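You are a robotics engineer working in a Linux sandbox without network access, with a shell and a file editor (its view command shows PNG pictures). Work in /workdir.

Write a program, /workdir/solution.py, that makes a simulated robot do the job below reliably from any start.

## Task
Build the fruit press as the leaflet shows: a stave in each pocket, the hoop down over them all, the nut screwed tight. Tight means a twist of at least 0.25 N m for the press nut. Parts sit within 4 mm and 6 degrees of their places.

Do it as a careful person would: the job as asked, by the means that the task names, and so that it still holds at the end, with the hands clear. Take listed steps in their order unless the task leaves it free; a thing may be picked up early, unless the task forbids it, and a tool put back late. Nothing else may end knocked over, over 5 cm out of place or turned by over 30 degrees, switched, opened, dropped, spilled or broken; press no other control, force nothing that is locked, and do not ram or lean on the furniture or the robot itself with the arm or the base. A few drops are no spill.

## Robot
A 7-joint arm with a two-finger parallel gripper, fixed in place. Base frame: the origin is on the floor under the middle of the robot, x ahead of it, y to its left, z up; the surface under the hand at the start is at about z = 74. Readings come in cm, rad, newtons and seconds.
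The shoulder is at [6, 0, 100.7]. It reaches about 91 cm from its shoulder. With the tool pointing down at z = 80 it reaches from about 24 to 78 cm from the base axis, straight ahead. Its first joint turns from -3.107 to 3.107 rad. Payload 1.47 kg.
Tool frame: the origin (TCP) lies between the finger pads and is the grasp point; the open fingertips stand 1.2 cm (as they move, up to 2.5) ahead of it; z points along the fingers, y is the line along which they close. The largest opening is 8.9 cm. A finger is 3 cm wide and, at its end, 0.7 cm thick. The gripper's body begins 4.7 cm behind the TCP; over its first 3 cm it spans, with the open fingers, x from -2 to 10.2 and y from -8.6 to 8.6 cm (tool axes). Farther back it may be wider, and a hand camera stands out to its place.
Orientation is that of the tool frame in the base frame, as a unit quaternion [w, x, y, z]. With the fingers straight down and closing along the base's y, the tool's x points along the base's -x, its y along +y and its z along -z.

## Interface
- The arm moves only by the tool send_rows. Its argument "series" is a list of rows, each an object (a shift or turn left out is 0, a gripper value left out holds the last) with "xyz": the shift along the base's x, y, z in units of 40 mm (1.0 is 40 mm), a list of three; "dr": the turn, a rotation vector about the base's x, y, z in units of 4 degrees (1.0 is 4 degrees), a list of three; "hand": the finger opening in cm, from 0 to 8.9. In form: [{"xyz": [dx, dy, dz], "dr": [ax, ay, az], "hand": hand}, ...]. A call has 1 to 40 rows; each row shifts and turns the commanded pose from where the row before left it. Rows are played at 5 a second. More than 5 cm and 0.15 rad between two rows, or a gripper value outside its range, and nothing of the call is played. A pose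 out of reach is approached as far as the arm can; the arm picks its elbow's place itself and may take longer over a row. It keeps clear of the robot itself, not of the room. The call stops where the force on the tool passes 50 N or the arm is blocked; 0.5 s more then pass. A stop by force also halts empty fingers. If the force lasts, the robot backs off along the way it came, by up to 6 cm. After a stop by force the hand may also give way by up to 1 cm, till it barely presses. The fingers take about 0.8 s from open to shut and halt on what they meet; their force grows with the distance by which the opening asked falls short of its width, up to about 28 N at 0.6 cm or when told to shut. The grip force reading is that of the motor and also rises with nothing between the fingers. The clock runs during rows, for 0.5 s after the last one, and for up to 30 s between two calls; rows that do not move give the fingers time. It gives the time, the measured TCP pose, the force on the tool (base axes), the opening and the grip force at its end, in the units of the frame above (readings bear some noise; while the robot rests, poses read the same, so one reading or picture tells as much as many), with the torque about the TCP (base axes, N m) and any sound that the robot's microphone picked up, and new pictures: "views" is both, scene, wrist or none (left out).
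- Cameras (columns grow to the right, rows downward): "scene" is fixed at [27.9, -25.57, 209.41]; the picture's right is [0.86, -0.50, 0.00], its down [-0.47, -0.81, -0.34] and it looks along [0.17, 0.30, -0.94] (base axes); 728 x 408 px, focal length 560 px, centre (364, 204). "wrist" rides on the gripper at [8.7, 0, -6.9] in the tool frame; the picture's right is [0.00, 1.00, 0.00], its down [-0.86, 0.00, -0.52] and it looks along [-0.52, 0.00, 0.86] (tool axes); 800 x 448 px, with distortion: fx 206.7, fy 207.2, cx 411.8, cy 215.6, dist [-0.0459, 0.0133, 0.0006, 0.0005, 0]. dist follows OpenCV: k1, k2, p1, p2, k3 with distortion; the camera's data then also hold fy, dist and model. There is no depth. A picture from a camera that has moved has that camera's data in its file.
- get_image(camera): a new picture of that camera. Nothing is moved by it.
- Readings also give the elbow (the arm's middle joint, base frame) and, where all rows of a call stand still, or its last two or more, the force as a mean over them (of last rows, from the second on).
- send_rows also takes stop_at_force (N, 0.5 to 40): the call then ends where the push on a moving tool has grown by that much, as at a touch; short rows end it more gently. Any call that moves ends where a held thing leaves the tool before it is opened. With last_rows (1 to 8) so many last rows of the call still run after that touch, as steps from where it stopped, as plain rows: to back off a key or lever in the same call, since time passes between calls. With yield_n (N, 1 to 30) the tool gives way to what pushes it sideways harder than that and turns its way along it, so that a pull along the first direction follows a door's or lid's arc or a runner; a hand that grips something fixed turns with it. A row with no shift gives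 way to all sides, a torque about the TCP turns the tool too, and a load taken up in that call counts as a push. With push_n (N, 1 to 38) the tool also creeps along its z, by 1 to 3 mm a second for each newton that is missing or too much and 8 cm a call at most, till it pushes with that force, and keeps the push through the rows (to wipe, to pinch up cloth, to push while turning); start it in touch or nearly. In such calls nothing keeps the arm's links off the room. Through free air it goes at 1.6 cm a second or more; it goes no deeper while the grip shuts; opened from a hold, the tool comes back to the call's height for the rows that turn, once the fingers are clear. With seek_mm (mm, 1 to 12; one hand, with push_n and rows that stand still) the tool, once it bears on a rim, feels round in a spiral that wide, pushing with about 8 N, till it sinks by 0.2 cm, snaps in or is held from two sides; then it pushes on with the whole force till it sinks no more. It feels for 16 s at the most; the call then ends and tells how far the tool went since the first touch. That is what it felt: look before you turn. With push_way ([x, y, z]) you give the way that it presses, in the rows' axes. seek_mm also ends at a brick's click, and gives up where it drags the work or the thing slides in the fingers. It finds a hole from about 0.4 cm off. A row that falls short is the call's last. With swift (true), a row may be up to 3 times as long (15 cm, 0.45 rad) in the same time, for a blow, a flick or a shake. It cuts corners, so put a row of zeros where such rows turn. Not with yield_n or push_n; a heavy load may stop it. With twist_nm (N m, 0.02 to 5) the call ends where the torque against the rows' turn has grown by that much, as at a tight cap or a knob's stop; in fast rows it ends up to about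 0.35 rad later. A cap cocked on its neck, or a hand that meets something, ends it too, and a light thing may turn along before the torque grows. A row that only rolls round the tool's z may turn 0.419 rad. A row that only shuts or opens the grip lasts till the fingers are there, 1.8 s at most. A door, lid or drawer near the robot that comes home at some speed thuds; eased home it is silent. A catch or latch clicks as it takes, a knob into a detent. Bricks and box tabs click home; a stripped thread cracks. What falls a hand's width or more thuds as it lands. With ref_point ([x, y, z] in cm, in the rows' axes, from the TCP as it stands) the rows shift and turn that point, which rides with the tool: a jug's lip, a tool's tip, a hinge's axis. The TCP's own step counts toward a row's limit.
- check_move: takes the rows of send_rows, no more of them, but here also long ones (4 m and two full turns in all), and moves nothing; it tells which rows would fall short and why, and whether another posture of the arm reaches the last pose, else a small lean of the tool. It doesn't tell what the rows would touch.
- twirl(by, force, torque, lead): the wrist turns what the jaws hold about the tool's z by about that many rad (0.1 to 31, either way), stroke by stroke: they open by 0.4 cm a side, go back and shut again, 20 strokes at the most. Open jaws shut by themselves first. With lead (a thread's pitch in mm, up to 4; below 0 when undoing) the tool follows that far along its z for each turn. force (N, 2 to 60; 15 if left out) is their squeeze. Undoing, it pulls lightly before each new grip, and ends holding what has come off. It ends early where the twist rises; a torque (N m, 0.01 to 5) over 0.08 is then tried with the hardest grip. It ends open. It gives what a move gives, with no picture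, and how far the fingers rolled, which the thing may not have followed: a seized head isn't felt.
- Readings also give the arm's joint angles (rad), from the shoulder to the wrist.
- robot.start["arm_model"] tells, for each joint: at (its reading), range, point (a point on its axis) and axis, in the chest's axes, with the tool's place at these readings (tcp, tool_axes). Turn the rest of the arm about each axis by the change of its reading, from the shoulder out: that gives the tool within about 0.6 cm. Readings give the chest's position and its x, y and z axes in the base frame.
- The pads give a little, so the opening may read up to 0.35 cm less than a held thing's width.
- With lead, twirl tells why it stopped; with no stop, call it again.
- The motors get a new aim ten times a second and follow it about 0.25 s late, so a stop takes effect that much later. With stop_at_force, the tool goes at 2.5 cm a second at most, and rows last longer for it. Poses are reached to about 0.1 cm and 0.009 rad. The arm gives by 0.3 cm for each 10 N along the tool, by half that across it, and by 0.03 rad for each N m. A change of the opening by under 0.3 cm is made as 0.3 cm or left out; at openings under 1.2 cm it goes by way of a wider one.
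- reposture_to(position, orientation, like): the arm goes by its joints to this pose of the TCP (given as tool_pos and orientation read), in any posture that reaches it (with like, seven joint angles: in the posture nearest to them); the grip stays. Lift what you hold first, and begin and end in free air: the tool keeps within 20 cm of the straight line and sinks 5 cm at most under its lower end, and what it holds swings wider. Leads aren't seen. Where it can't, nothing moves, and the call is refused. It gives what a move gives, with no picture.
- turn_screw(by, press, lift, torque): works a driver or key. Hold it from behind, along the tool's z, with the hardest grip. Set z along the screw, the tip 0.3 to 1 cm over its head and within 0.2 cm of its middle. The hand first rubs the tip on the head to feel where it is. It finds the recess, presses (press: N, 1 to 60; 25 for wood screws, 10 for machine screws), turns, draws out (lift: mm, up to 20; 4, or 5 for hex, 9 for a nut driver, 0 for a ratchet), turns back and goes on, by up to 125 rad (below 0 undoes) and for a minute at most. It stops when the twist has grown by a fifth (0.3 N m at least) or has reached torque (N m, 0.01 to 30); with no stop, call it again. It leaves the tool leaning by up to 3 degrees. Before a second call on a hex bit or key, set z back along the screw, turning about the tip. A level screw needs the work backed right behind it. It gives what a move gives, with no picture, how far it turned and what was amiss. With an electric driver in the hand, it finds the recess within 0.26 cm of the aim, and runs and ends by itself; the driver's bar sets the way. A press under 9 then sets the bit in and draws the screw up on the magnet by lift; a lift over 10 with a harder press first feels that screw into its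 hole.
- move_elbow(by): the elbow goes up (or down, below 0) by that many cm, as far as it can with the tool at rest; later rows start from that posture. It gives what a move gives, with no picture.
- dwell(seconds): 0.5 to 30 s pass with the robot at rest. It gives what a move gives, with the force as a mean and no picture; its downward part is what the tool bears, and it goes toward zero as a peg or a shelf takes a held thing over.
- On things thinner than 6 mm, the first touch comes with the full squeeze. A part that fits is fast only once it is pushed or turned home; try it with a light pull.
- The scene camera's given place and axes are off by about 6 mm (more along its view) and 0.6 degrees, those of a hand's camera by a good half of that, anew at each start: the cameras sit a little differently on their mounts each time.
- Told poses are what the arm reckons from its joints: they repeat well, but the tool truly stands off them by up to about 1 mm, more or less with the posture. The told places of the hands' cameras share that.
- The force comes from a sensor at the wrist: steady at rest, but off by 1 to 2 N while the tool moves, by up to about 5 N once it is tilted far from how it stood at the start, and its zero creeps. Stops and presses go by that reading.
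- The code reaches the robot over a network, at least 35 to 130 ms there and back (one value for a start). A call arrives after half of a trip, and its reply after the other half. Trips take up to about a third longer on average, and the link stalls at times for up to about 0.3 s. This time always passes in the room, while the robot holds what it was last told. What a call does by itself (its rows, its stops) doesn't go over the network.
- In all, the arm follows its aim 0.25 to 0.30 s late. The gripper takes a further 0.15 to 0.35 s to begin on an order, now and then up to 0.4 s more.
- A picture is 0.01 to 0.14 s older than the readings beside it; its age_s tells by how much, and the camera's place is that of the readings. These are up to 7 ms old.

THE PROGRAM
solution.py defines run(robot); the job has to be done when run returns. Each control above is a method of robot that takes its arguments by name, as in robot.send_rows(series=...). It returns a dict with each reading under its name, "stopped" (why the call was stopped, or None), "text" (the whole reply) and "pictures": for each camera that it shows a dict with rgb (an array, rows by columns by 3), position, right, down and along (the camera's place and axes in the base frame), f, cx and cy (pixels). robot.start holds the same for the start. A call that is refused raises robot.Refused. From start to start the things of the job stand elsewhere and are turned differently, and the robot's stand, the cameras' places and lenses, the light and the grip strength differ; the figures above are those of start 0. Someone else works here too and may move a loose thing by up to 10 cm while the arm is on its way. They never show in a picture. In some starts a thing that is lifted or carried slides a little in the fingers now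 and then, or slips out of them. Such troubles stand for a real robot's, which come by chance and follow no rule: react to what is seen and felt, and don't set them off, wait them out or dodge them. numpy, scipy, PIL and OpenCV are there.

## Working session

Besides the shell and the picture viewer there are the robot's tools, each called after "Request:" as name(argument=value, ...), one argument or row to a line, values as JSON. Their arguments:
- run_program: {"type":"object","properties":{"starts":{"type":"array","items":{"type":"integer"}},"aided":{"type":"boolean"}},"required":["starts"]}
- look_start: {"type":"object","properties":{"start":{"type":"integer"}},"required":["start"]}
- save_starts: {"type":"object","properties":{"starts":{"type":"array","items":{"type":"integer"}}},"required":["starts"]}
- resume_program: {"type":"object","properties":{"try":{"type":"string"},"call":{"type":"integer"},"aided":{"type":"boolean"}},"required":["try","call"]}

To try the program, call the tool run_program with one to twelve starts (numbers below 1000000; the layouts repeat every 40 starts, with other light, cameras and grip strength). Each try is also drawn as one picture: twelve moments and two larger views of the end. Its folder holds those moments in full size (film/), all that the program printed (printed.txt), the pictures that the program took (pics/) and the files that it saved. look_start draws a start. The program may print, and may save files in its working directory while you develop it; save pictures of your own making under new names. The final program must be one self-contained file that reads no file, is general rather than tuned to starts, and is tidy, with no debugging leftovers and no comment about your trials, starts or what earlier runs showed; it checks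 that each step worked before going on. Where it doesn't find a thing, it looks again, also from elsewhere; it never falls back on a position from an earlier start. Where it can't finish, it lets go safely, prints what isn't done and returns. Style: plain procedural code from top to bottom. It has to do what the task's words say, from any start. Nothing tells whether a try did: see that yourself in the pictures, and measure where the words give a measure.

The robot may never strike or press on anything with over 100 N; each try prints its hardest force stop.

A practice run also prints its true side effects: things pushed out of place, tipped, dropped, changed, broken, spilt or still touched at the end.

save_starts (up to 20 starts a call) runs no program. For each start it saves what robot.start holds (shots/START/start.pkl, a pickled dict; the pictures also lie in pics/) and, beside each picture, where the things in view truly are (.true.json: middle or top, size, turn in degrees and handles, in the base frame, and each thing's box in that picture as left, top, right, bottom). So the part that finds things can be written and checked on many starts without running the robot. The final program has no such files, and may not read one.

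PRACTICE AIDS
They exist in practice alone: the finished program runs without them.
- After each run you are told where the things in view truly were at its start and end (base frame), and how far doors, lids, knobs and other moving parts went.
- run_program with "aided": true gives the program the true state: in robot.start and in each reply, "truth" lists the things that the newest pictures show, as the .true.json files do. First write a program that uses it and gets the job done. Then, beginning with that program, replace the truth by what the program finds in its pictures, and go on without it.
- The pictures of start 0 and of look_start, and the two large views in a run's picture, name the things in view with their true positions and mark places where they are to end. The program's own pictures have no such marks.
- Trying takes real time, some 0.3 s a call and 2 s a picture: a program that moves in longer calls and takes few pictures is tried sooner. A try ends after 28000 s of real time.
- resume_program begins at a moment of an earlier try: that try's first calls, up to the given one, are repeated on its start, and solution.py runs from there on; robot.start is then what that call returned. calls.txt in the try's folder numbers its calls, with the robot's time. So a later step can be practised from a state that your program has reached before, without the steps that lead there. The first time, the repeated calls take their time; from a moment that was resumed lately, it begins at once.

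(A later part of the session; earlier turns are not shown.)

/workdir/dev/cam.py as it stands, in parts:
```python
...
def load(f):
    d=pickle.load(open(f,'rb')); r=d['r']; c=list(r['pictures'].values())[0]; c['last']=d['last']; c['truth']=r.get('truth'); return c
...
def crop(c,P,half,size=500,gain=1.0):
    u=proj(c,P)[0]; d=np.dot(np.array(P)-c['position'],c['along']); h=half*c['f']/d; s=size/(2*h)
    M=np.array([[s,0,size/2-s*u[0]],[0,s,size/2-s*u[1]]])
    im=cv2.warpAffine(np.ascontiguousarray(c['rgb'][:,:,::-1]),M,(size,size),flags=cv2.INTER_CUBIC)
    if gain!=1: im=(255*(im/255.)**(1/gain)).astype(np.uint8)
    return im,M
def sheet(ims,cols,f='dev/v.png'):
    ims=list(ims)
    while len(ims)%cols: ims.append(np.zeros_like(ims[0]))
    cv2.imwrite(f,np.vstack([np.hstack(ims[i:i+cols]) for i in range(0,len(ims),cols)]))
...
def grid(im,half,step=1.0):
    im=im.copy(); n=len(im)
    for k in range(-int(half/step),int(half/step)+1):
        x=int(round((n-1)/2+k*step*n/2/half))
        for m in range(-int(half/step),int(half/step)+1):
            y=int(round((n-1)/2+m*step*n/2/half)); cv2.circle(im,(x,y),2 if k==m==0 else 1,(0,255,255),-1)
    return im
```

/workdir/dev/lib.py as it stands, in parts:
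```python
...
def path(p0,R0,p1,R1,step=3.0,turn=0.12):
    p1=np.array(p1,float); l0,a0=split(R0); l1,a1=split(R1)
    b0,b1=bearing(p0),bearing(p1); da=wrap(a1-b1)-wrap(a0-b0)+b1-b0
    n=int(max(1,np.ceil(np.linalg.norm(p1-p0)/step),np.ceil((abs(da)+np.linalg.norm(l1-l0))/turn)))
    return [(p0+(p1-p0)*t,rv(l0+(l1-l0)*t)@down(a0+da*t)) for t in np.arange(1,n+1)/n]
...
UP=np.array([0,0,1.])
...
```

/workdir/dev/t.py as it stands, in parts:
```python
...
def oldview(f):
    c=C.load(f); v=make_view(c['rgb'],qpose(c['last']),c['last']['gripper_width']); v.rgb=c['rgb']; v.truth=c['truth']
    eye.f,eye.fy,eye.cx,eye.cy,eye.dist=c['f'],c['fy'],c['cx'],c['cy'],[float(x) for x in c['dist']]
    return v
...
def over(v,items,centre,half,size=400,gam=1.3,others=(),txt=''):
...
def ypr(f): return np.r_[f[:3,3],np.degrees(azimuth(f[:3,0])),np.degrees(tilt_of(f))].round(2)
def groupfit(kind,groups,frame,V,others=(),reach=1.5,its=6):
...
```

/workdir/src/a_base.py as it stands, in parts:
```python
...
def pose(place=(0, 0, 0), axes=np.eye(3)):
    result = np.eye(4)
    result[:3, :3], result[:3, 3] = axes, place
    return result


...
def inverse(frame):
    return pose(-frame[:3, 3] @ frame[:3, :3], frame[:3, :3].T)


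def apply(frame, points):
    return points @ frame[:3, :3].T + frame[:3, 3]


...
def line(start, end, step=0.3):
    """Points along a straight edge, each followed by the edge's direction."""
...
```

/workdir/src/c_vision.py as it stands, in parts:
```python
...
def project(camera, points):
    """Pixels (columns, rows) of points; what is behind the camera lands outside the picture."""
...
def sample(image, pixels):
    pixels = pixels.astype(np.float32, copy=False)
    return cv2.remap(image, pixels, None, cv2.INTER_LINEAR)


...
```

View /workdir/start0/pics/000_scene.png

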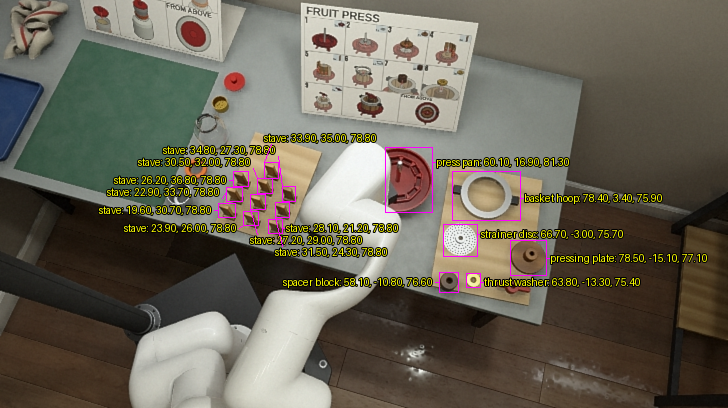

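View /workdir/start0/pics/000_wrist.png

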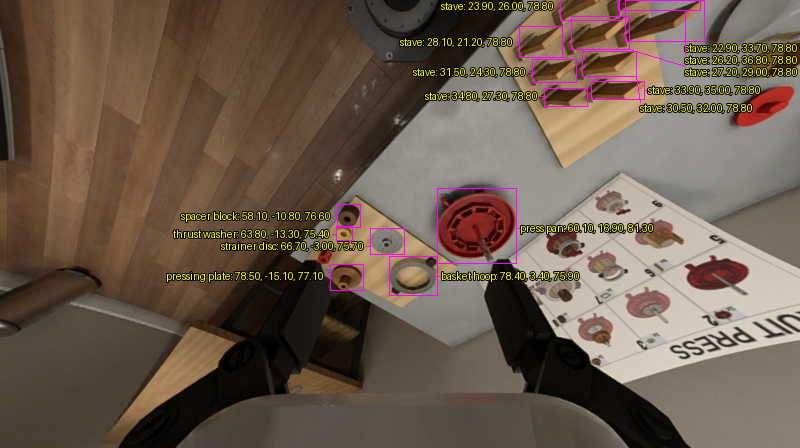

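```bash
cd /workdir; cat dev/lib.py; cat dev/tab.py; ls runs runs/* | head -80; python3 -c "
import json;print(json.dumps(json.load(open('shots/0/pics/000_scene.true.json')))[:3500])"
```

```text
import numpy as np, cv2, pickle, time
from scipy.spatial.transform import Rotation as Rot

class S: pass
def quatR(q): return Rot.from_quat([q[1],q[2],q[3],q[0]]).as_matrix()
def Rquat(R):
    q=Rot.from_matrix(R).as_quat(); return [float(q[3]),float(q[0]),float(q[1]),float(q[2])]
def Rz(a): return Rot.from_rotvec([0,0,a]).as_matrix()
def down(az,tilt=0.0):
    "tool x points along azimuth az; tilt>0 leans the fingers toward -x"
    x=np.array([np.cos(az),np.sin(az),0]); z=np.array([0,0,-1.]); y=np.cross(z,x)
    return np.c_[x,y,z]@Rot.from_rotvec([0,-tilt,0]).as_matrix()
def upd(r):
    S.r=r; S.p=np.array(r['tool_pos'],float); S.R=quatR(r['orientation']); return r
def rows_to(p0,R0,p,R,step=4.0,ang=0.13):
    d=p-p0; rv=Rot.from_matrix(R@R0.T).as_rotvec()
    n=int(max(1,np.ceil(np.linalg.norm(d)/step),np.ceil(np.linalg.norm(rv)/ang)))
    return [dict(xyz=(d/n/4).tolist(),dr=(np.degrees(rv)/n/4).tolist()) for _ in range(n)]
def go(p,R=None,hand=None,step=4.0,**kw):
    R=S.R if R is None else R
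    rows=rows_to(S.p,S.R,np.array(p,float),R,step)
    if hand is not None: rows[0]['hand']=hand
    while rows:
        r=upd(S.robot.send_rows(series=rows[:40],**kw)); rows=rows[40:]
    print('go',np.round(p,2),'->',S.p,'err',np.round(np.degrees(Rot.from_matrix(S.R@R.T).as_rotvec()),2),r['stopped'],r['force'],r['joint angles'],r['time_s'])
    return r
S.n=0
def snap(tag,cam='wrist'):
    r=S.robot.get_image(camera=cam)
    pickle.dump(dict(r=r,last=S.r),open(f'{S.n:03d}_{tag}.pkl','wb')); S.n+=1
    return r
def truth(name,r=None):
    return [t for t in (r or S.robot.start)['truth'] if t['name']==name]
CAM=np.array([8.7,0,-6.9]); ALONG=np.array([-0.5147,0,0.8574])
def look(target,dist,az,tilt,**kw):
    R=down(az,tilt); p=np.array(target)-R@ALONG*dist-R@CAM
    return go(p,R,**kw)
class Arm: pass
def arm_setup(start):
    m=start['arm_model']; C=np.array(start['chest axes'],float).T; o=np.array(start['chest position'],float)
    Arm.at=np.array(m['at']); Arm.range=np.array(m['range'])
    Arm.point=np.array(m['point'])@C.T+o; a=np.array(m['axis'])@C.T; Arm.axis=a/np.linalg.norm(a,axis=1)[:,None]
    Arm.tcp=C@np.array(m['tcp'])+o; Arm.R=C@Rot.from_matrix(np.array(m['tool_axes']).T).as_matrix()
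def fk(q,full=False):
    R=np.eye(3); t=np.zeros(3); P=[]; A=[]
    Q=Rot.from_rotvec(Arm.axis*(np.asarray(q)-Arm.at)[:,None]).as_matrix()
    for i in range(7):
        P.append(R@Arm.point[i]+t); A.append(R@Arm.axis[i])
        t=t+R@(Arm.point[i]-Q[i]@Arm.point[i]); R=R@Q[i]
    p=R@Arm.tcp+t
    if full: return p,R@Arm.R,np.array(P),np.array(A)
    return p,R@Arm.R
def ik(p,R,q=None):
    if q is None:
        az=np.arctan2(p[1],p[0]-6); 
        q=np.array([az,0.3,0,1.6,0,1.2,(az-np.arctan2(R[1,0],R[0,0])+np.pi)%(2*np.pi)-np.pi])
    q=np.array(q,float)
    for it in range(80):
        p1,R1,P,A=fk(q,True)
        e=np.r_[p-p1,20*Rot.from_matrix(R@R1.T).as_rotvec()]
        if np.linalg.norm(e)<0.01 and it>8: break
        J=np.vstack([np.cross(A,p1-P).T,20*A.T])
        Ji=J.T@np.linalg.inv(J@J.T+1.0*np.eye(6))
        g=np.zeros(7); g[2]=-0.5*q[2]
        d=Ji@e+(g-np.linalg.pinv(J)@(J@g))*(it<30)
        q=np.clip(q+d/max(1,np.abs(d).max()/0.3),Arm.range[:,0]+0.03,Arm.range[:,1]-0.03)
    return q,np.linalg.norm(e)
def repo(p,R):
    q,e=ik(np.array(p,float),R)
    r=upd(S.robot.reposture_to(position=[float(x) for x in p],orientation=Rquat(R),like=q.tolist()))
    print('repo',np.round(p,2),round(e,2),q.round(2),'->',S.p,'err',np.round(np.degrees(Rot.from_matrix(S.R@R.T).as_rotvec()),2),r['stopped'],r['joint angles'],r['time_s'])
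    return r
def wrap(a): return (a+np.pi)%(2*np.pi)-np.pi
def bearing(p): return np.arctan2(p[1],p[0]-6)
def rv(v): return Rot.from_rotvec(v).as_matrix()
def logm(R): return Rot.from_matrix(R).as_rotvec()
def split(R):
    z=R[:,2]; a=np.cross([0,0,-1.],z); s=np.linalg.norm(a); lean=a/s*np.arctan2(s,-z[2]) if s>1e-9 else np.zeros(3)
    x=rv(-lean)@R[:,0]; return lean,np.arctan2(x[1],x[0])
def sync(): S.cp=S.p.copy(); S.cR=S.R.copy(); S.k=0
def play(poses,hand=None,**kw):
    rows=[];p,R=S.cp,S.cR
    for p1,R1 in poses:
        rows.append(dict(xyz=((p1-p)/4).tolist(),dr=(np.degrees(logm(R1@R.T))/4).tolist())); p,R=p1,R1
    if hand is not None: rows[0]['hand']=hand
    for i in range(0,len(rows),40):
        r=upd(S.robot.send_rows(series=rows[i:i+40],**kw))
        if r['stopped']: 
            sync(); return r
    S.cp,S.cR=np.array(p,float),R
    if np.linalg.norm(S.cp-S.p)>0.8: print('SHORT',S.cp,S.p); sync()
    return r
def path(p0,R0,p1,R1,step=3.0,turn=0.12):
    p1=np.array(p1,float); l0,a0=split(R0); l1,a1=split(R1)
    b0,b1=bearing(p0),bearing(p1); da=wrap(a1-b1)-wrap(a0-b0)+b1-b0
    n=int(max(1,np.ceil(np.linalg.norm(p1-p0)/step),np.ceil((abs(da)+np.linalg.norm(l1-l0))/turn)))
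    return [(p0+(p1-p0)*t,rv(l0+(l1-l0)*t)@down(a0+da*t)) for t in np.arange(1,n+1)/n]
def move(*way,step=3.0,**kw):
    poses=[];p,R=S.cp,S.cR
    for p1,R1 in way:
        R1=R if R1 is None else R1
        poses+=path(p,R,p1,R1,step); p,R=poses[-1]
    return play(poses,**kw)
def grip(w,n=1): return play([(S.cp,S.cR)]*n,hand=w)
def show(tag):
    r=S.r; print(tag,r['tool_pos'],np.round(np.degrees(logm(S.R@S.cR.T)),2),'F',np.round(S.R.T@r['force'],1),'T',np.round(S.R.T@r['wrist_torque'],3),r['gripper_width'],r['grip_force'],(r['stopped'] or '')[:50],r['time_s'],[l for l in r['text'].split('\n') if 'sound' in l or 'heard' in l])
def tr(name,r=None):
    print('   T',[(t['centre'],t['yaw'],t['tilt']) for t in (r or S.r)['truth'] if t['name']==name])
def tip(w): return np.sqrt(5.5**2-(w/2-0.894)**2)-3.0
def vec(a,z=0): return np.array([np.cos(a),np.sin(a),z])
UP=np.array([0,0,1.])

def fine(p,R,tol=0.07):
    for i in range(3):
        if np.linalg.norm(S.p-p)<tol and np.linalg.norm(logm(S.R@R.T))<0.008: return
        sync(); move((p,R))
import json,pickle,numpy as np,cv2
for s in range(40):
    d=pickle.load(open(f'shots/{s}/start.pkl','rb'))
    T={}
    st=set()
    for c in ('scene','wrist'):
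        for t in json.load(open(f'shots/{s}/pics/000_{c}.true.json'))['things']:
            if t['name']=='stave': st.add((tuple(t['centre']),tuple(t['size']),t['yaw']))
            else: T[t['name']]=t
    print(s,'tool',d['tool_pos'],d['orientation'],'chest',d['chest position'],'J',d['joint angles'],'cam',d['pictures']['scene']['position'],d['pictures']['scene']['f'],d['pictures']['wrist']['f'])
    st=sorted(st)
    print('    staves',len(st),np.mean([x[0] for x in st],0).round(1),set(x[1] for x in st),set(x[2] for x in st))
    for k,t in T.items(): print('   ',k,t['centre'],t['size'],t['yaw'],t['tilt'],t['foot_top_z'])
for g in range(5):
    ims=[cv2.imread(f'shots/{s}/pics/000_scene.png') for s in range(g*8,g*8+8)]
    for i,im in enumerate(ims): cv2.putText(im,str(g*8+i),(5,30),0,1,(0,255,255),2)
    cv2.imwrite(f'dev/sheet{g}.png',np.vstack([np.hstack(ims[i:i+2]) for i in range(0,8,2)]))
runs:
002_start1
004_start4
005_start4
006_start4
007_start4
008_start4
009_start4
010_start4
011_start4
012_start4
013_start4

runs/002_start1:
pics

runs/004_start4:
000_leaf.pkl
001_scene.pkl
002_leaf.pkl
003_pan.pkl
004_pan.pkl
calls.txt
film
film.png
pics
printed.txt
solution.py

runs/005_start4:
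000_leaf.pkl
001_leaf.pkl
002_leaf.pkl
003_leaf.pkl
004_leaf.pkl
005_leaf.pkl
006_leaf.pkl
007_leaf.pkl
008_leaf.pkl
calls.txt
film
film.png
pics
printed.txt
solution.py

runs/006_start4:
000_pan.pkl
001_pan.pkl
002_pan.pkl
003_pan.pkl
004_pan.pkl
005_pan.pkl
006_pan.pkl
007_pan.pkl
008_pan.pkl
009_pan.pkl
010_pan.pkl
011_pan.pkl
012_pan.pkl
013_pan.pkl
014_panlow.pkl
015_panlow.pkl
016_pan.pkl
017_panlow.pkl
018_panlow.pkl
019_pan.pkl
020_panlow.pkl
021_panlow.pkl
022_panside.pkl
023_staves.pkl
024_staves.pkl
025_staves.pkl
026_staves.pkl
027_staves.pkl
028_staves.pkl
029_staves.pkl
030_strainer.pkl
031_strainer.pkl
032_strainer.pkl
{"time_s": 0.0, "things": [{"name": "press pan", "centre": [60.1, 16.9, 81.3], "size": [17.4, 19.0, 14.6], "yaw": -39.0, "tilt": 0, "foot_top_z": [74.0, 88.5], "box": [385, 147, 432, 212]}, {"name": "stave", "centre": [19.6, 30.7, 78.8], "size": [1.0, 2.6, 7.6], "yaw": 42.0, "tilt": 0, "foot_top_z": [75.0, 82.6], "box": [218, 203, 235, 217]}, {"name": "stave", "centre": [22.9, 33.7, 78.8], "size": [1.0, 2.6, 7.6], "yaw": 42.0, "tilt": 0, "foot_top_z": [75.0, 82.6], "box": [226, 187, 242, 201]}, {"name": "stave", "centre": [26.2, 36.8, 78.8], "size": [1.0, 2.6, 7.6], "yaw": 42.0, "tilt": 0, "foot_top_z": [75.0, 82.6], "box": [233, 171, 248, 186]}, {"name": "stave", "centre": [23.9, 26.0, 78.8], "size": [1.0, 2.6, 7.6], "yaw": 42.0, "tilt": 0, "foot_top_z": [75.0, 82.6], "box": [243, 211, 258, 225]}, {"name": "stave", "centre": [27.2, 29.0, 78.8], "size": [1.0, 2.6, 7.6], "yaw": 42.0, "tilt": 0, "foot_top_z": [75.0, 82.6], "box": [250, 194, 265, 209]}, {"name": "stave", "centre": [30.5, 32.0, 78.8], "size": [1.0, 2.6, 7.6], "yaw": 42.0, "tilt": 0, "foot_top_z": [75.0, 82.6], "box": [257, 178, 272, 193]}, {"name": "stave", "centre": [28.1, 21.2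, 78.8], "size": [1.0, 2.6, 7.6], "yaw": 42.0, "tilt": 0, "foot_top_z": [75.0, 82.6], "box": [268, 219, 282, 233]}, {"name": "stave", "centre": [31.5, 24.3, 78.8], "size": [1.0, 2.6, 7.6], "yaw": 42.0, "tilt": 0, "foot_top_z": [75.0, 82.6], "box": [275, 202, 289, 217]}, {"name": "stave", "centre": [34.8, 27.3, 78.8], "size": [1.0, 2.6, 7.6], "yaw": 42.0, "tilt": 0, "foot_top_z": [75.0, 82.6], "box": [282, 186, 295, 201]}, {"name": "stave", "centre": [33.9, 35.0, 78.8], "size": [1.0, 2.6, 7.6], "yaw": 42.0, "tilt": 0, "foot_top_z": [75.0, 82.6], "box": [264, 162, 278, 178]}, {"name": "basket hoop", "centre": [78.4, 3.4, 75.9], "size": [16.8, 12.7, 1.8], "yaw": -41.0, "tilt": 0, "foot_top_z": [75.0, 76.8], "box": [452, 171, 520, 220]}, {"name": "strainer disc", "centre": [66.7, -3.0, 75.7], "size": [8.2, 8.2, 1.4], "yaw": -41.0, "tilt": 0, "foot_top_z": [75.0, 76.4], "box": [443, 224, 477, 256]}, {"name": "pressing plate", "centre": [78.5, -15.1, 77.1], "size": [8.4, 8.4, 4.2], "yaw": 139.0, "tilt": 0, "foot_top_z": [75.0, 79.2], "box": [510, 240, 546, 275]}, {"name": "spacer block", "centre": [58.1, -10.8, 76.6], "size": [4.2, 4.2, 3.2], "yaw": -163.0, "tilt": 0, "foot_top_z": [75.0, 78.2], "box": [439, 272, 458, 292]}, {"name": "thrust washer", "centre": [63.8, -13.3, 75.4], "size": [3.4, 3.4, 0.8], "yaw": -41.0, "tilt": 0, "foot_top_z": [75.0, 75.8], "box": [466, 273, 480, 287]}]}
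```

View /workdir/dev/sheet1.png

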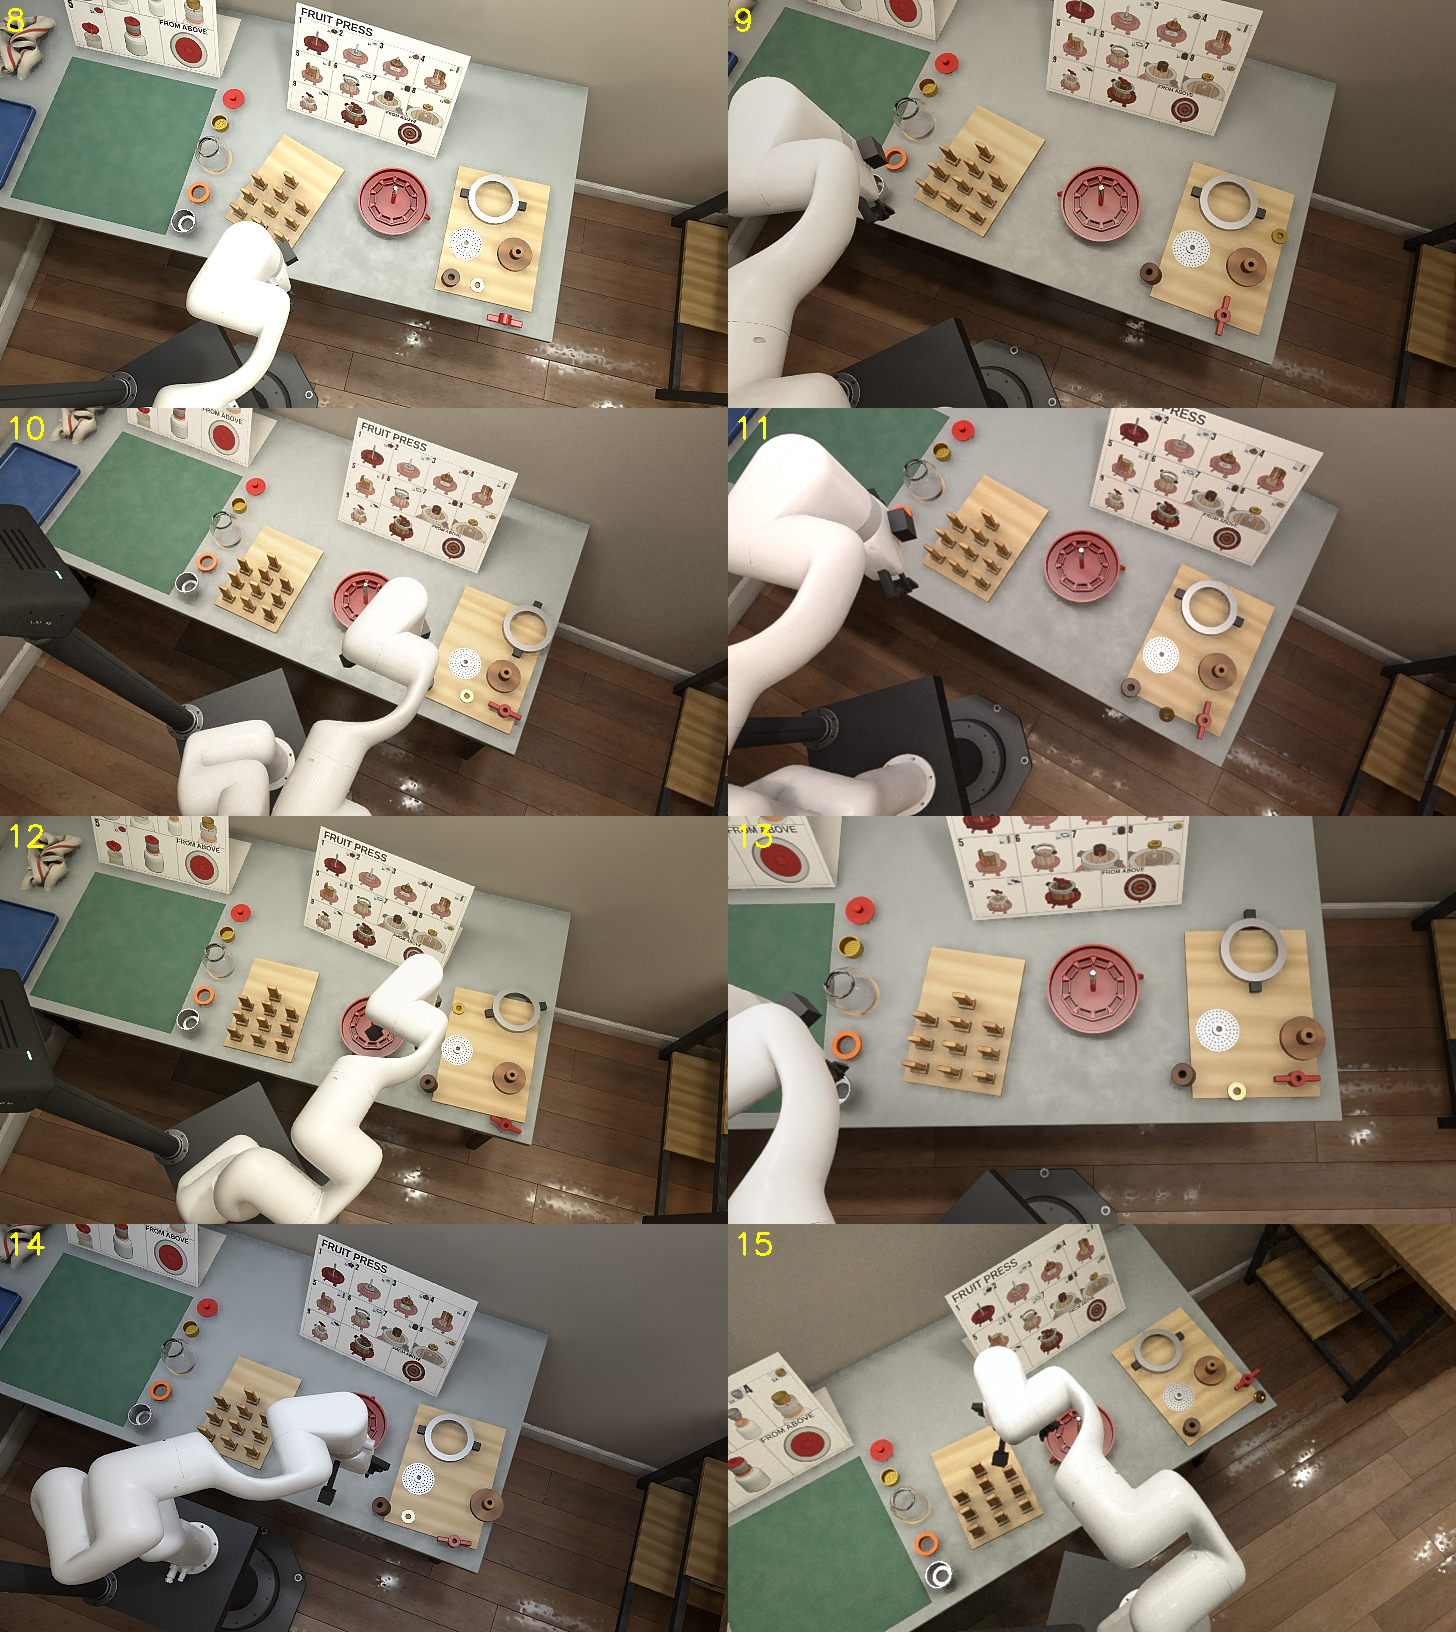

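```bash
cd /workdir; python3 - <<'E'
import pickle,numpy as np
for s in range(0,40,4):
    d=pickle.load(open(f'shots/{s}/start.pkl','rb'))
    print(s,d['tool_pos'],d['orientation'],d['chest position'],d['joint angles'],{k:(np.round(v,2) if k!='rgb' else v.shape) for k,v in d['pictures']['wrist'].items() if k in('f','cx','cy','rgb')})
print(d.keys()); print(d['pictures']['wrist'].keys()); print(d['arm_model'])
E
cat runs/013_start4/printed.txt | head -40; cat runs/012_start4/solution.py | sed -n '/^def run/,$p'
```

```text
0 [43.0, 2.85, 109.27] [-0.001, 0.0, 1.0, 0.0] [-0.0, 0.0, 100.7] [1.405, -0.742, -0.885, 1.998, -0.552, 1.655, -2.522] {'f': np.float64(206.7), 'cx': np.float64(411.8), 'cy': np.float64(215.6), 'rgb': (448, 800, 3)}
4 [38.72, 5.52, 109.37] [-0.001, 0.0, 1.0, 0.0] [0.0, 0.01, 100.71] [1.361, -0.808, -0.75, 2.103, -0.518, 1.677, -2.412] {'f': np.float64(206.7), 'cx': np.float64(411.8), 'cy': np.float64(215.6), 'rgb': (448, 800, 3)}
8 [35.42, 14.83, 106.87] [-0.001, 0.0, 1.0, -0.001] [-0.02, 0.01, 100.7] [1.101, -0.586, -0.466, 2.215, -0.253, 1.466, -2.41] {'f': np.float64(206.7), 'cx': np.float64(411.8), 'cy': np.float64(215.6), 'rgb': (448, 800, 3)}
12 [51.52, 7.95, 101.56] [0.0, 0.0, 1.0, -0.001] [0.0, 0.02, 100.71] [1.749, -0.449, -1.356, 1.939, -0.454, 1.332, -2.611] {'f': np.float64(206.7), 'cx': np.float64(411.8), 'cy': np.float64(215.6), 'rgb': (448, 800, 3)}
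16 [46.03, 24.53, 101.4] [0.0, 0.0, 1.0, 0.0] [0.0, 0.01, 100.71] [0.545, -0.026, 0.005, 1.936, 0.0, 1.232, -2.592] {'f': np.float64(206.7), 'cx': np.float64(411.8), 'cy': np.float64(215.6), 'rgb': (448, 800, 3)}
20 [12.94, 35.94, 102.82] [-0.001, 0.002, 1.0, 0.0] [-0.0, -0.01, 100.7] [1.382, -0.38, -0.003, 2.241, 0.002, 1.281, -1.761] {'f': np.float64(206.7), 'cx': np.float64(411.8), 'cy': np.float64(215.6), 'rgb': (448, 800, 3)}
24 [44.78, -13.99, 104.68] [0.0, 0.0, 1.0, 0.0] [-0.0, 0.0, 100.69] [-0.771, -0.248, 0.377, 2.051, 0.093, 1.321, 2.714] {'f': np.float64(206.7), 'cx': np.float64(411.8), 'cy': np.float64(215.6), 'rgb': (448, 800, 3)}
28 [37.77, 37.73, 107.65] [0.0, 0.0, 1.0, 0.0] [-0.01, 0.0, 100.69] [0.86, 0.051, 0.012, 1.669, -0.002, 1.422, -2.271] {'f': np.float64(206.7), 'cx': np.float64(411.8), 'cy': np.float64(215.6), 'rgb': (448, 800, 3)}
32 [37.73, 10.41, 107.84] [0.0, 0.0, 1.0, 0.0] [0.01, 0.01, 100.69] [1.199, -0.649, -0.623, 2.166, -0.361, 1.531, -2.447] {'f': np.float64(206.7), 'cx': np.float64(411.8), 'cy': np.float64(215.6), 'rgb': (448, 800, 3)}
36 [41.34, -7.68, 110.32] [0.0, 0.0, 1.0, 0.0] [-0.01, 0.01, 100.73] [-1.634, -0.841, 0.869, 1.981, 0.618, 1.747, 2.3] {'f': np.float64(206.7), 'cx': np.float64(411.8), 'cy': np.float64(215.6), 'rgb': (448, 800, 3)}
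dict_keys(['stopped', 'text', 'time_s', 'tool_pos', 'orientation', 'force', 'wrist_torque', 'gripper_width', 'grip_force', 'joint angles', 'elbow', 'chest position', 'chest axes', 'pictures', 'arm_model'])
dict_keys(['position', 'right', 'down', 'along', 'f', 'cx', 'cy', 'fy', 'dist', 'model', 'age_s', 'rgb'])
{'at': [-1.63276, -0.84142, 0.86882, 1.9813, 0.61697, 1.74742, 2.29982], 'range': [[-3.05433, 3.05433], [-2.02458, 2.05949], [-3.05433, 3.05433], [-0.05236, 3.15905], [-3.05433, 3.05433], [-1.65806, 3.10669], [-3.05433, 3.05433]], 'point': [[6.0, 0.0, 0.0], [6.0, 0.0, 0.0], [7.35, 21.8, 19.52], [11.21, 19.3, 22.05], [36.28, -2.03, 34.29], [36.28, -2.03, 34.29], [41.35, -7.69, 24.59]], 'axis': [[0.0, 0.0, 1.0], [0.9981, -0.0619, 0.0], [0.0462, 0.7442, 0.6664], [0.676, 0.4678, -0.5693], [0.6559, -0.7342, 0.1755], [0.7457, 0.6663, 0.0003], [0.0001, 0.0004, -1.0]], 'slides': [False, False, False, False, False, False, False], 'tcp': [41.35, -7.69, 9.61], 'tool_axes': [[-1.0, -0.0001, -0.0001], [-0.0001, 1.0, 0.0004], [0.0001, 0.0004, -1.0]]}
-2.7 [0.02, -0.03, 0.0] [-0.1, -0.1, 0.0] 0.0 None False
-5.9 [0.01, -0.03, -0.01] [-0.2, 0.0, -0.2] 0.0 None False
-9.1 [0.02, -0.02, 0.0] [-0.1, 0.0, 0.1] 0.0 None False
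-11.9 [0.01, -0.02, 0.0] [-0.2, 0.0, -0.1] 0.0 None False
-14.9 [0.01, -0.03, 0.0] [-0.2, 0.0, -0.2] 0.0 None False
-17.9 [0.01, -0.04, 0.0] [-0.2, 0.0, -0.2] 0.0 None False
-20.9 [0.0, -0.02, 0.0] [-0.1, 0.0, -0.2] 0.0 None False
-23.8 [0.01, -0.01, 0.0] [-0.1, 0.0, -0.1] 0.0 None False
-26.8 [0.0, -0.01, 0.0] [-0.1, 0.0, -0.1] 0.0 None False
-30.0 [0.01, -0.01, 0.0] [-0.1, 0.0, -0.1] 0.0 None False
-33.1 [0.0, -0.01, 0.0] [-0.1, 0.1, -0.2] 0.0 None False
-36.0 [0.02, -0.02, 0.0] [-0.1, -0.1, -0.2] 0.0 None False
-38.9 [0.02, -0.03, -0.01] [-0.2, -0.1, -0.2] 0.0 None False
-41.9 [0.01, -0.02, 0.01] [-0.1, 0.0, 0.0] 0.0 None False
-44.9 [0.02, -0.04, -0.01] [-0.2, -0.1, -0.2] 0.0 None False
-47.9 [0.03, -0.04, 0.0] [-0.2, -0.1, -0.1] 0.0 None False
   T [([62.7, -7.0, 76.5], -37.0, 90)]
   T [([48.6, 24.1, 81.3], 154.0, 0)]
time_s: 555.2
tool_pos: [58.46, -10.24, 77.59]
orientation: [0.0, 0.719, 0.695, -0.004]
force: [-0.3, -0.1, 0.0]
wrist_torque: [0.03, -0.04, 0.0]
gripper_width: 0.0
grip_force: 19.6
joint angles: [-0.11, 0.49, -0.084, 1.972, 0.051, 0.684, -1.761]
elbow: [24.3, -2.5, 124.11]
joints allow a turn about the tool's z of: [5.411, -1.92]
chest position: [0.0, 0.01, 100.71]
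chest axes: [[1.0, 0.0, 0.0], [0.0, 1.0, 0.0], [0.0, 0.0, 1.0]]
def run(robot):
    S.robot=robot; r=robot.dwell(seconds=0.5); upd(r); sync()
    pan=np.array([48.31,23.34,0])
    for name,c,ztip,w,seat,az in (('spacer block',(51.1,2.2),75.8,4.2,83,0.3),('thrust washer',(56,-1.7),75.1,3.4,86.2,0.3),('press nut',(58.4,-10.4),75.6,3.0,87,np.radians(-30))):
        c=np.array([*c,0]); R=down(az); z=ztip+tip(w); hang=z-75
        move((S.cp*[1,1,0]+UP*95,None),(c+UP*95,R),(c+UP*(z+4),R),hand=w+1.6); move((c+UP*z,R),step=1); fine(c+UP*z,R); grip(0); show('grip')
        move((c+UP*(z+3),R),step=1)
        R=down(0.5+(np.pi/2 if name=='press nut' else 0))
        r=move((c+UP*94,None),(pan+UP*94,R),(pan+UP*(89.2+hang),R)); 
        if r['stopped']: show('lost'); return
        fine(pan+UP*(89.2+hang),R); show('hover')
        r=move((pan+UP*(seat+hang-0.3),R),step=0.3,stop_at_force=6); show('down'); print('   bottom',S.p[2]-hang)
        if name=='press nut': break
        grip(w+0.8); move((pan+UP*95,R))
    for k in range(14):
        r=upd(robot.send_rows(series=[dict(dr=[0,0,-3],xyz=[0,0,0])]*15,push_n=5,twist_nm=0.35)); sync(); show('turn'); z=S.p[2]
        if k%3==0: tr('press nut',S.robot.get_image(camera='scene'))
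        if r['stopped']: break
        az=split(S.R)[1]; grip(4.2); show('open'); sync(); z=S.p[2]; R=down(az+np.pi);  move((pan+UP*(z+2.5),None),(pan+UP*(z+2.5),R),(pan+UP*z,R)); fine(pan+UP*z,R); grip(0); show('grip')
    grip(4.2); move((pan+UP*97,None)); r=snap('after'); tr('press nut',r); tr('press pan',r)
    for da in (0,1.5): 
        look(pan+UP*86,17,0.5+da,0.3); snap('side')
```

```bash
cd /workdir; cat > /tmp/n.py <<'E'
import sys; sys.path.insert(0,'dev')
import pickle,json,numpy as np,cv2,cam as C
ims=[]
for s in range(40):
    d=pickle.load(open(f'shots/{s}/start.pkl','rb')); c=d['pictures']['scene']
    T={}
    for k in ('scene','wrist'):
        for t in json.load(open(f'shots/{s}/pics/000_{k}.true.json'))['things']: T[t['name']]=t
    if 'press nut' in T: print(s,T['press nut']['centre'],T['press nut']['tilt'],end=' | ')
    rgb=c['rgb'].astype(float); r=rgb[...,0]/(rgb[...,1]+rgb[...,2]+20)
    m=(r>0.85).astype(np.uint8); n,l,st,ce=cv2.connectedComponentsWithStats(m)
    ref=T.get('pressing plate',T.get('strainer disc',T.get('basket hoop')))
    best=None
    for i in range(1,n):
        if 30<st[i,4]<700:
            p=C.onz(c,ce[i],76)[0]; dd=np.linalg.norm(p[:2]-np.array(ref['centre'][:2])) if ref else 99
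            if dd<30 and (best is None or r[l==i].sum()>best[0]): best=(r[l==i].sum(),p)
    if best is None: ims.append(np.zeros((180,180,3),np.uint8)); continue
    im,_=C.crop(c,best[1],7,180); cv2.putText(im,f'{s} {np.hypot(best[1][0]-6,best[1][1]):.0f}',(2,14),0,0.5,(0,255,255),1); ims.append(im)
C.sheet(ims,8)
E
python3 /tmp/n.py
```

```text
(no output)
```

View /workdir/dev/v.png

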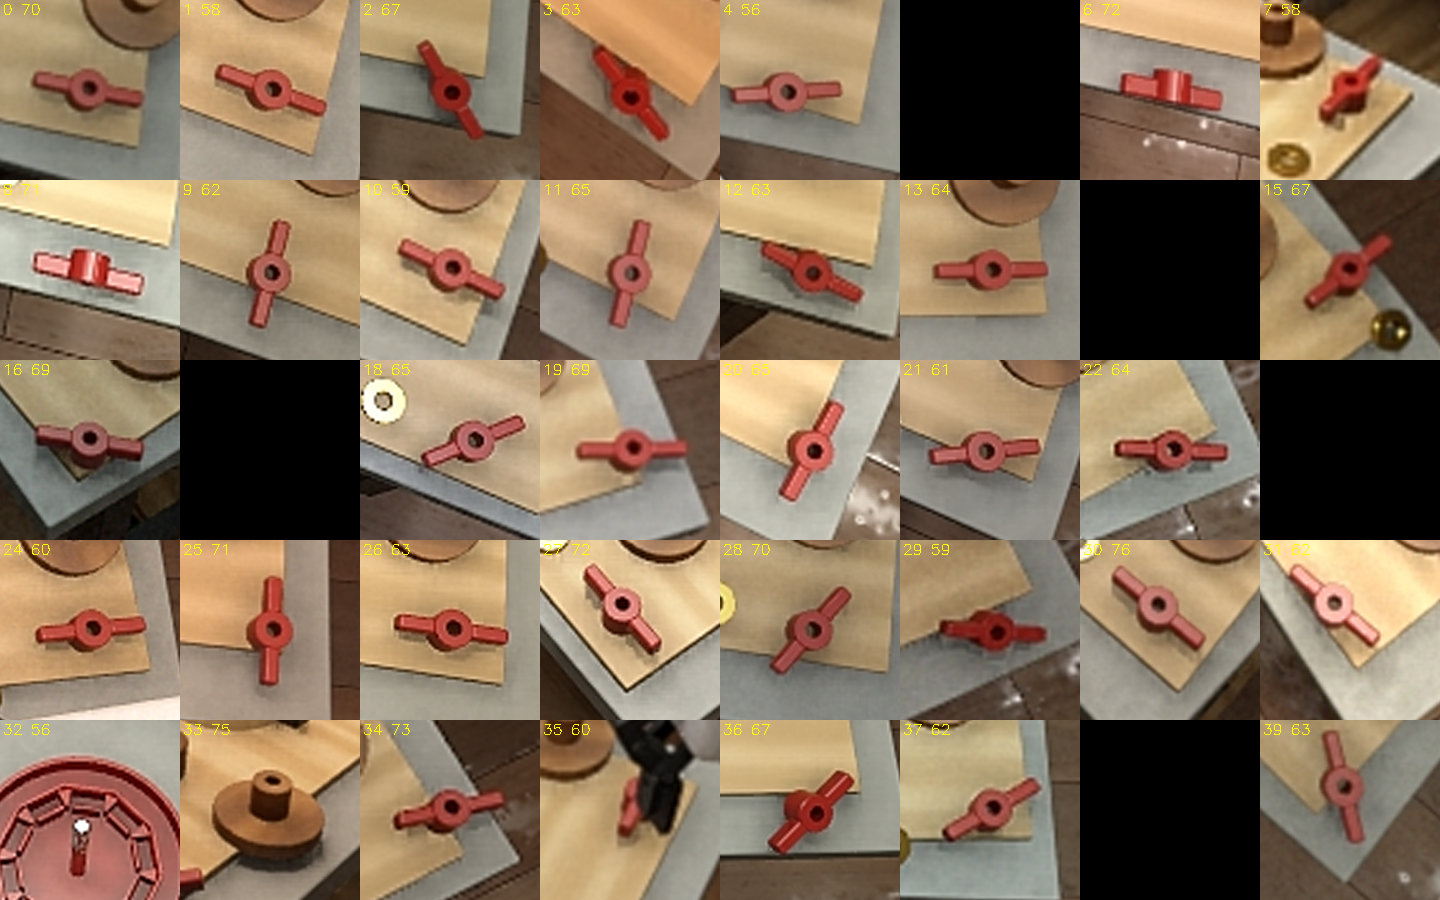

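```bash
cd /workdir; sed -n '/^def run/,$p' runs/006_start4/solution.py | head -20; cat > /tmp/b.py <<'E'
exec(open('/workdir/dev/t.py').read())
eye.mount=np.load('dev/M4.npy')
F=sorted(glob.glob('runs/006_start4/*.pkl'))
for i in (0,1,6,10,11,4):
    v=oldview(F[i]); print(i,v.tool[:3,3]-[48.28,23.32,74],v.tool[:3,0].round(2),v.tool[:3,2].round(2))
ims=[]
for i,c,h in ((0,(60,0,75),24),(23,(25,38,75),24)):
    v=oldview(F[i]); n=700; g=(np.arange(n)-(n-1)/2)*2*h/n
    P=np.array(c)+g[None,:,None]*[1,0,0]-g[:,None,None]*[0,1,0]
    ims.append(C.grid(sample(np.ascontiguousarray(v.rgb[:,:,::-1]),project(v.tool@eye.mount,P)),h,4))
C.sheet(ims,2)
E
python3 /tmp/b.py
```

```text
def run(robot):
    S.robot=robot; upd(robot.start); arm_setup(robot.start)
    t=truth('press pan')[0]; y=np.radians(t['yaw']); pan=np.array(t['centre'])+0.8*np.array([-np.sin(y),np.cos(y),0]); pan[2]=78
    a0=np.arctan2(pan[1],pan[0]-6)
    repo([pan[0],pan[1],105],down(a0))
    for da,d,tl in ((0,30,-0.54),(0,24,-0.54),(0,24,0),(1,24,0),(2,24,0),(1.57,24,-0.3),(1.57,24,0.4),(0.5,24,0.3),(-0.5,24,0),(-1.57,24,-0.3),(-1.57,24,0.4),(-2.3,24,0),(-1,24,0)):
        swing(pan,d,a0+da,tl); snap('pan')
    for da in (-1.5,0,1.5):
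        R=down(a0+da)
        go([pan[0],pan[1],93],R); snap('pan'); go([pan[0],pan[1],85.5],R); snap('panlow'); go(np.array([pan[0],pan[1],85.5])-5*R[:,0],R); snap('panlow'); go([S.p[0],S.p[1],93],R)
    # side view of pan
    swing(pan+[0,0,3],21,a0+1.2,0.8,95); snap('panside')
    go(S.p+[0,0,12])
    st=np.array([t['centre'] for t in truth('stave')]); c=st.mean(0); ys=np.radians(truth('stave')[0]['yaw'])
    go([c[0],c[1],100],down(ys))
    for da,d,tl in ((0,25,-0.54),(0,18,0),(1.57,18,0),(0.8,18,0),(-1.57,18,0),(-1.57,20,0.6),(0,20,0.6)):
        swing(c,d,ys+da,tl); snap('staves')
    go(S.p+[0,0,15],down(ys))
    go([pan[0],pan[1],103],down(a0))
    for name in ('strainer disc','pressing plate','spacer block','thrust washer','nut','basket hoop'):
0 [-3.39 -1.83 23.63] [0.75 0.42 0.51] [ 0.45  0.25 -0.86]
1 [-3.44 -1.81 17.53] [0.75 0.42 0.51] [ 0.45  0.25 -0.86]
6 [-4.09  7.68 15.17] [-0.45  0.81 -0.38] [ 0.18 -0.34 -0.92]
10 [ 4.22 -7.43 15.13] [ 0.45 -0.8  -0.39] [-0.19  0.34 -0.92]
11 [-0.82 -3.64 17.68] [-0.22 -0.97  0.  ] [-0. -0. -1.]
4 [-2.93  2.28 17.6 ] [-0.81  0.59 -0.  ] [ 0. -0. -1.]
```

View /workdir/dev/v.png

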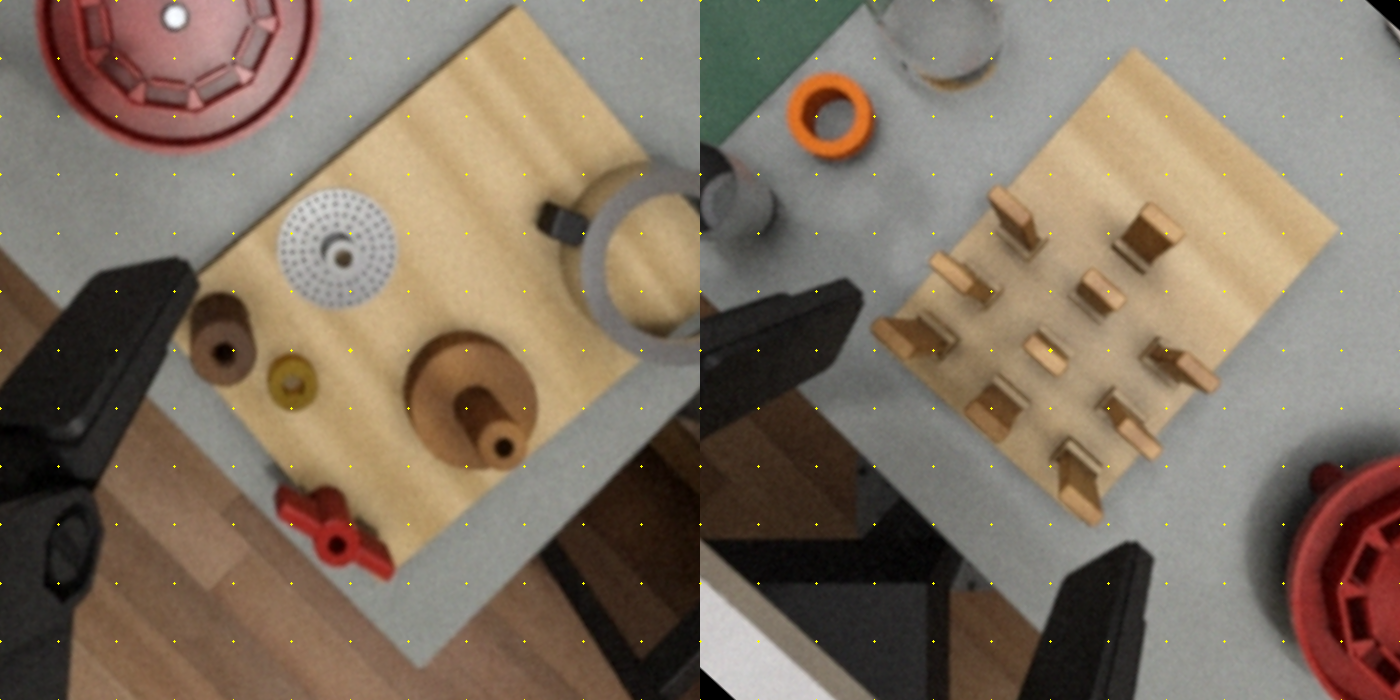

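```bash
cd /workdir; cat > /tmp/b.py <<'E'
exec(open('/workdir/dev/t.py').read())
eye.mount=np.load('dev/M4.npy')
F=sorted(glob.glob('runs/006_start4/*.pkl'))
V=[oldview(F[i]) for i in (0,1,2,30,31,35,36,40,45,55,56)]
def rect(a,b): 
    c=np.array([(a,b,1),(-a,b,1),(-a,-b,1),(a,-b,1)]); return np.vstack([line(c[i],c[i-1],np.linalg.norm(c[i]-c[i-1])/40) for i in range(4)])
# corners from the picture
px=lambda u,v:np.array([60+(u-349.5)/14.58,-(v-349.5)/14.58,74])
A,B=px(515,5),px(395,568); fr=pose((A+B)/2,rot(UP*np.radians(40.3))); d=apply(inverse(fr),A); print(d)
a,b=abs(d[0]),abs(d[1])
for it in range(3):
    k=Bag(solids=[],edges=rect(a,b)); fr,m=fit(k,fr,V,(1,1,0.001,1e-4,1e-4,0.05),reaches=(6,4,3,2,2)); print(ypr(fr),m)
    a,b=groupfit(k,dict(r=(rect,a,b)),fr,V,reach=2)['r']
V=[oldview(F[i]) for i in (23,24,25,26,27,28,29)]
fr=pose((24.95,38.14,74),rot(UP*np.radians(48.34)))
def rect2(x0,x1,b):
    c=np.array([(x1,b,1),(x0,b,1),(x0,-b,1),(x1,-b,1)]); return np.vstack([line(c[i],c[i-1],np.linalg.norm(c[i]-c[i-1])/40) for i in range(4)])
groupfit(Bag(solids=[]),dict(r=(rect2,-7.45,19.3,9.4)),fr,V,reach=2)
ims=[over(V[j],[],apply(fr,np.array(c,float)),3,350,txt=str(j)) for c in((9,0,2),(-4.5,-6.4,2)) for j in (1,2,5,6)]
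C.sheet(ims,4)
E
python3 /tmp/b.py
```

```text
[15.626 12.063  0.   ]
[67.48  4.39 74.   40.17  0.  ] 0.54773533
r [15.668 11.992] clear 0.73 mad 0.45 948
[67.45  4.43 74.   40.27  0.  ] 0.57825977
r [15.673 11.95 ] clear 0.74 mad 0.4 965
[67.43  4.45 74.   40.33  0.  ] 0.5848666
r [15.675 11.934] clear 0.74 mad 0.39 971
r [-7.457 19.39   9.443] clear 0.75 mad 0.35 813
```

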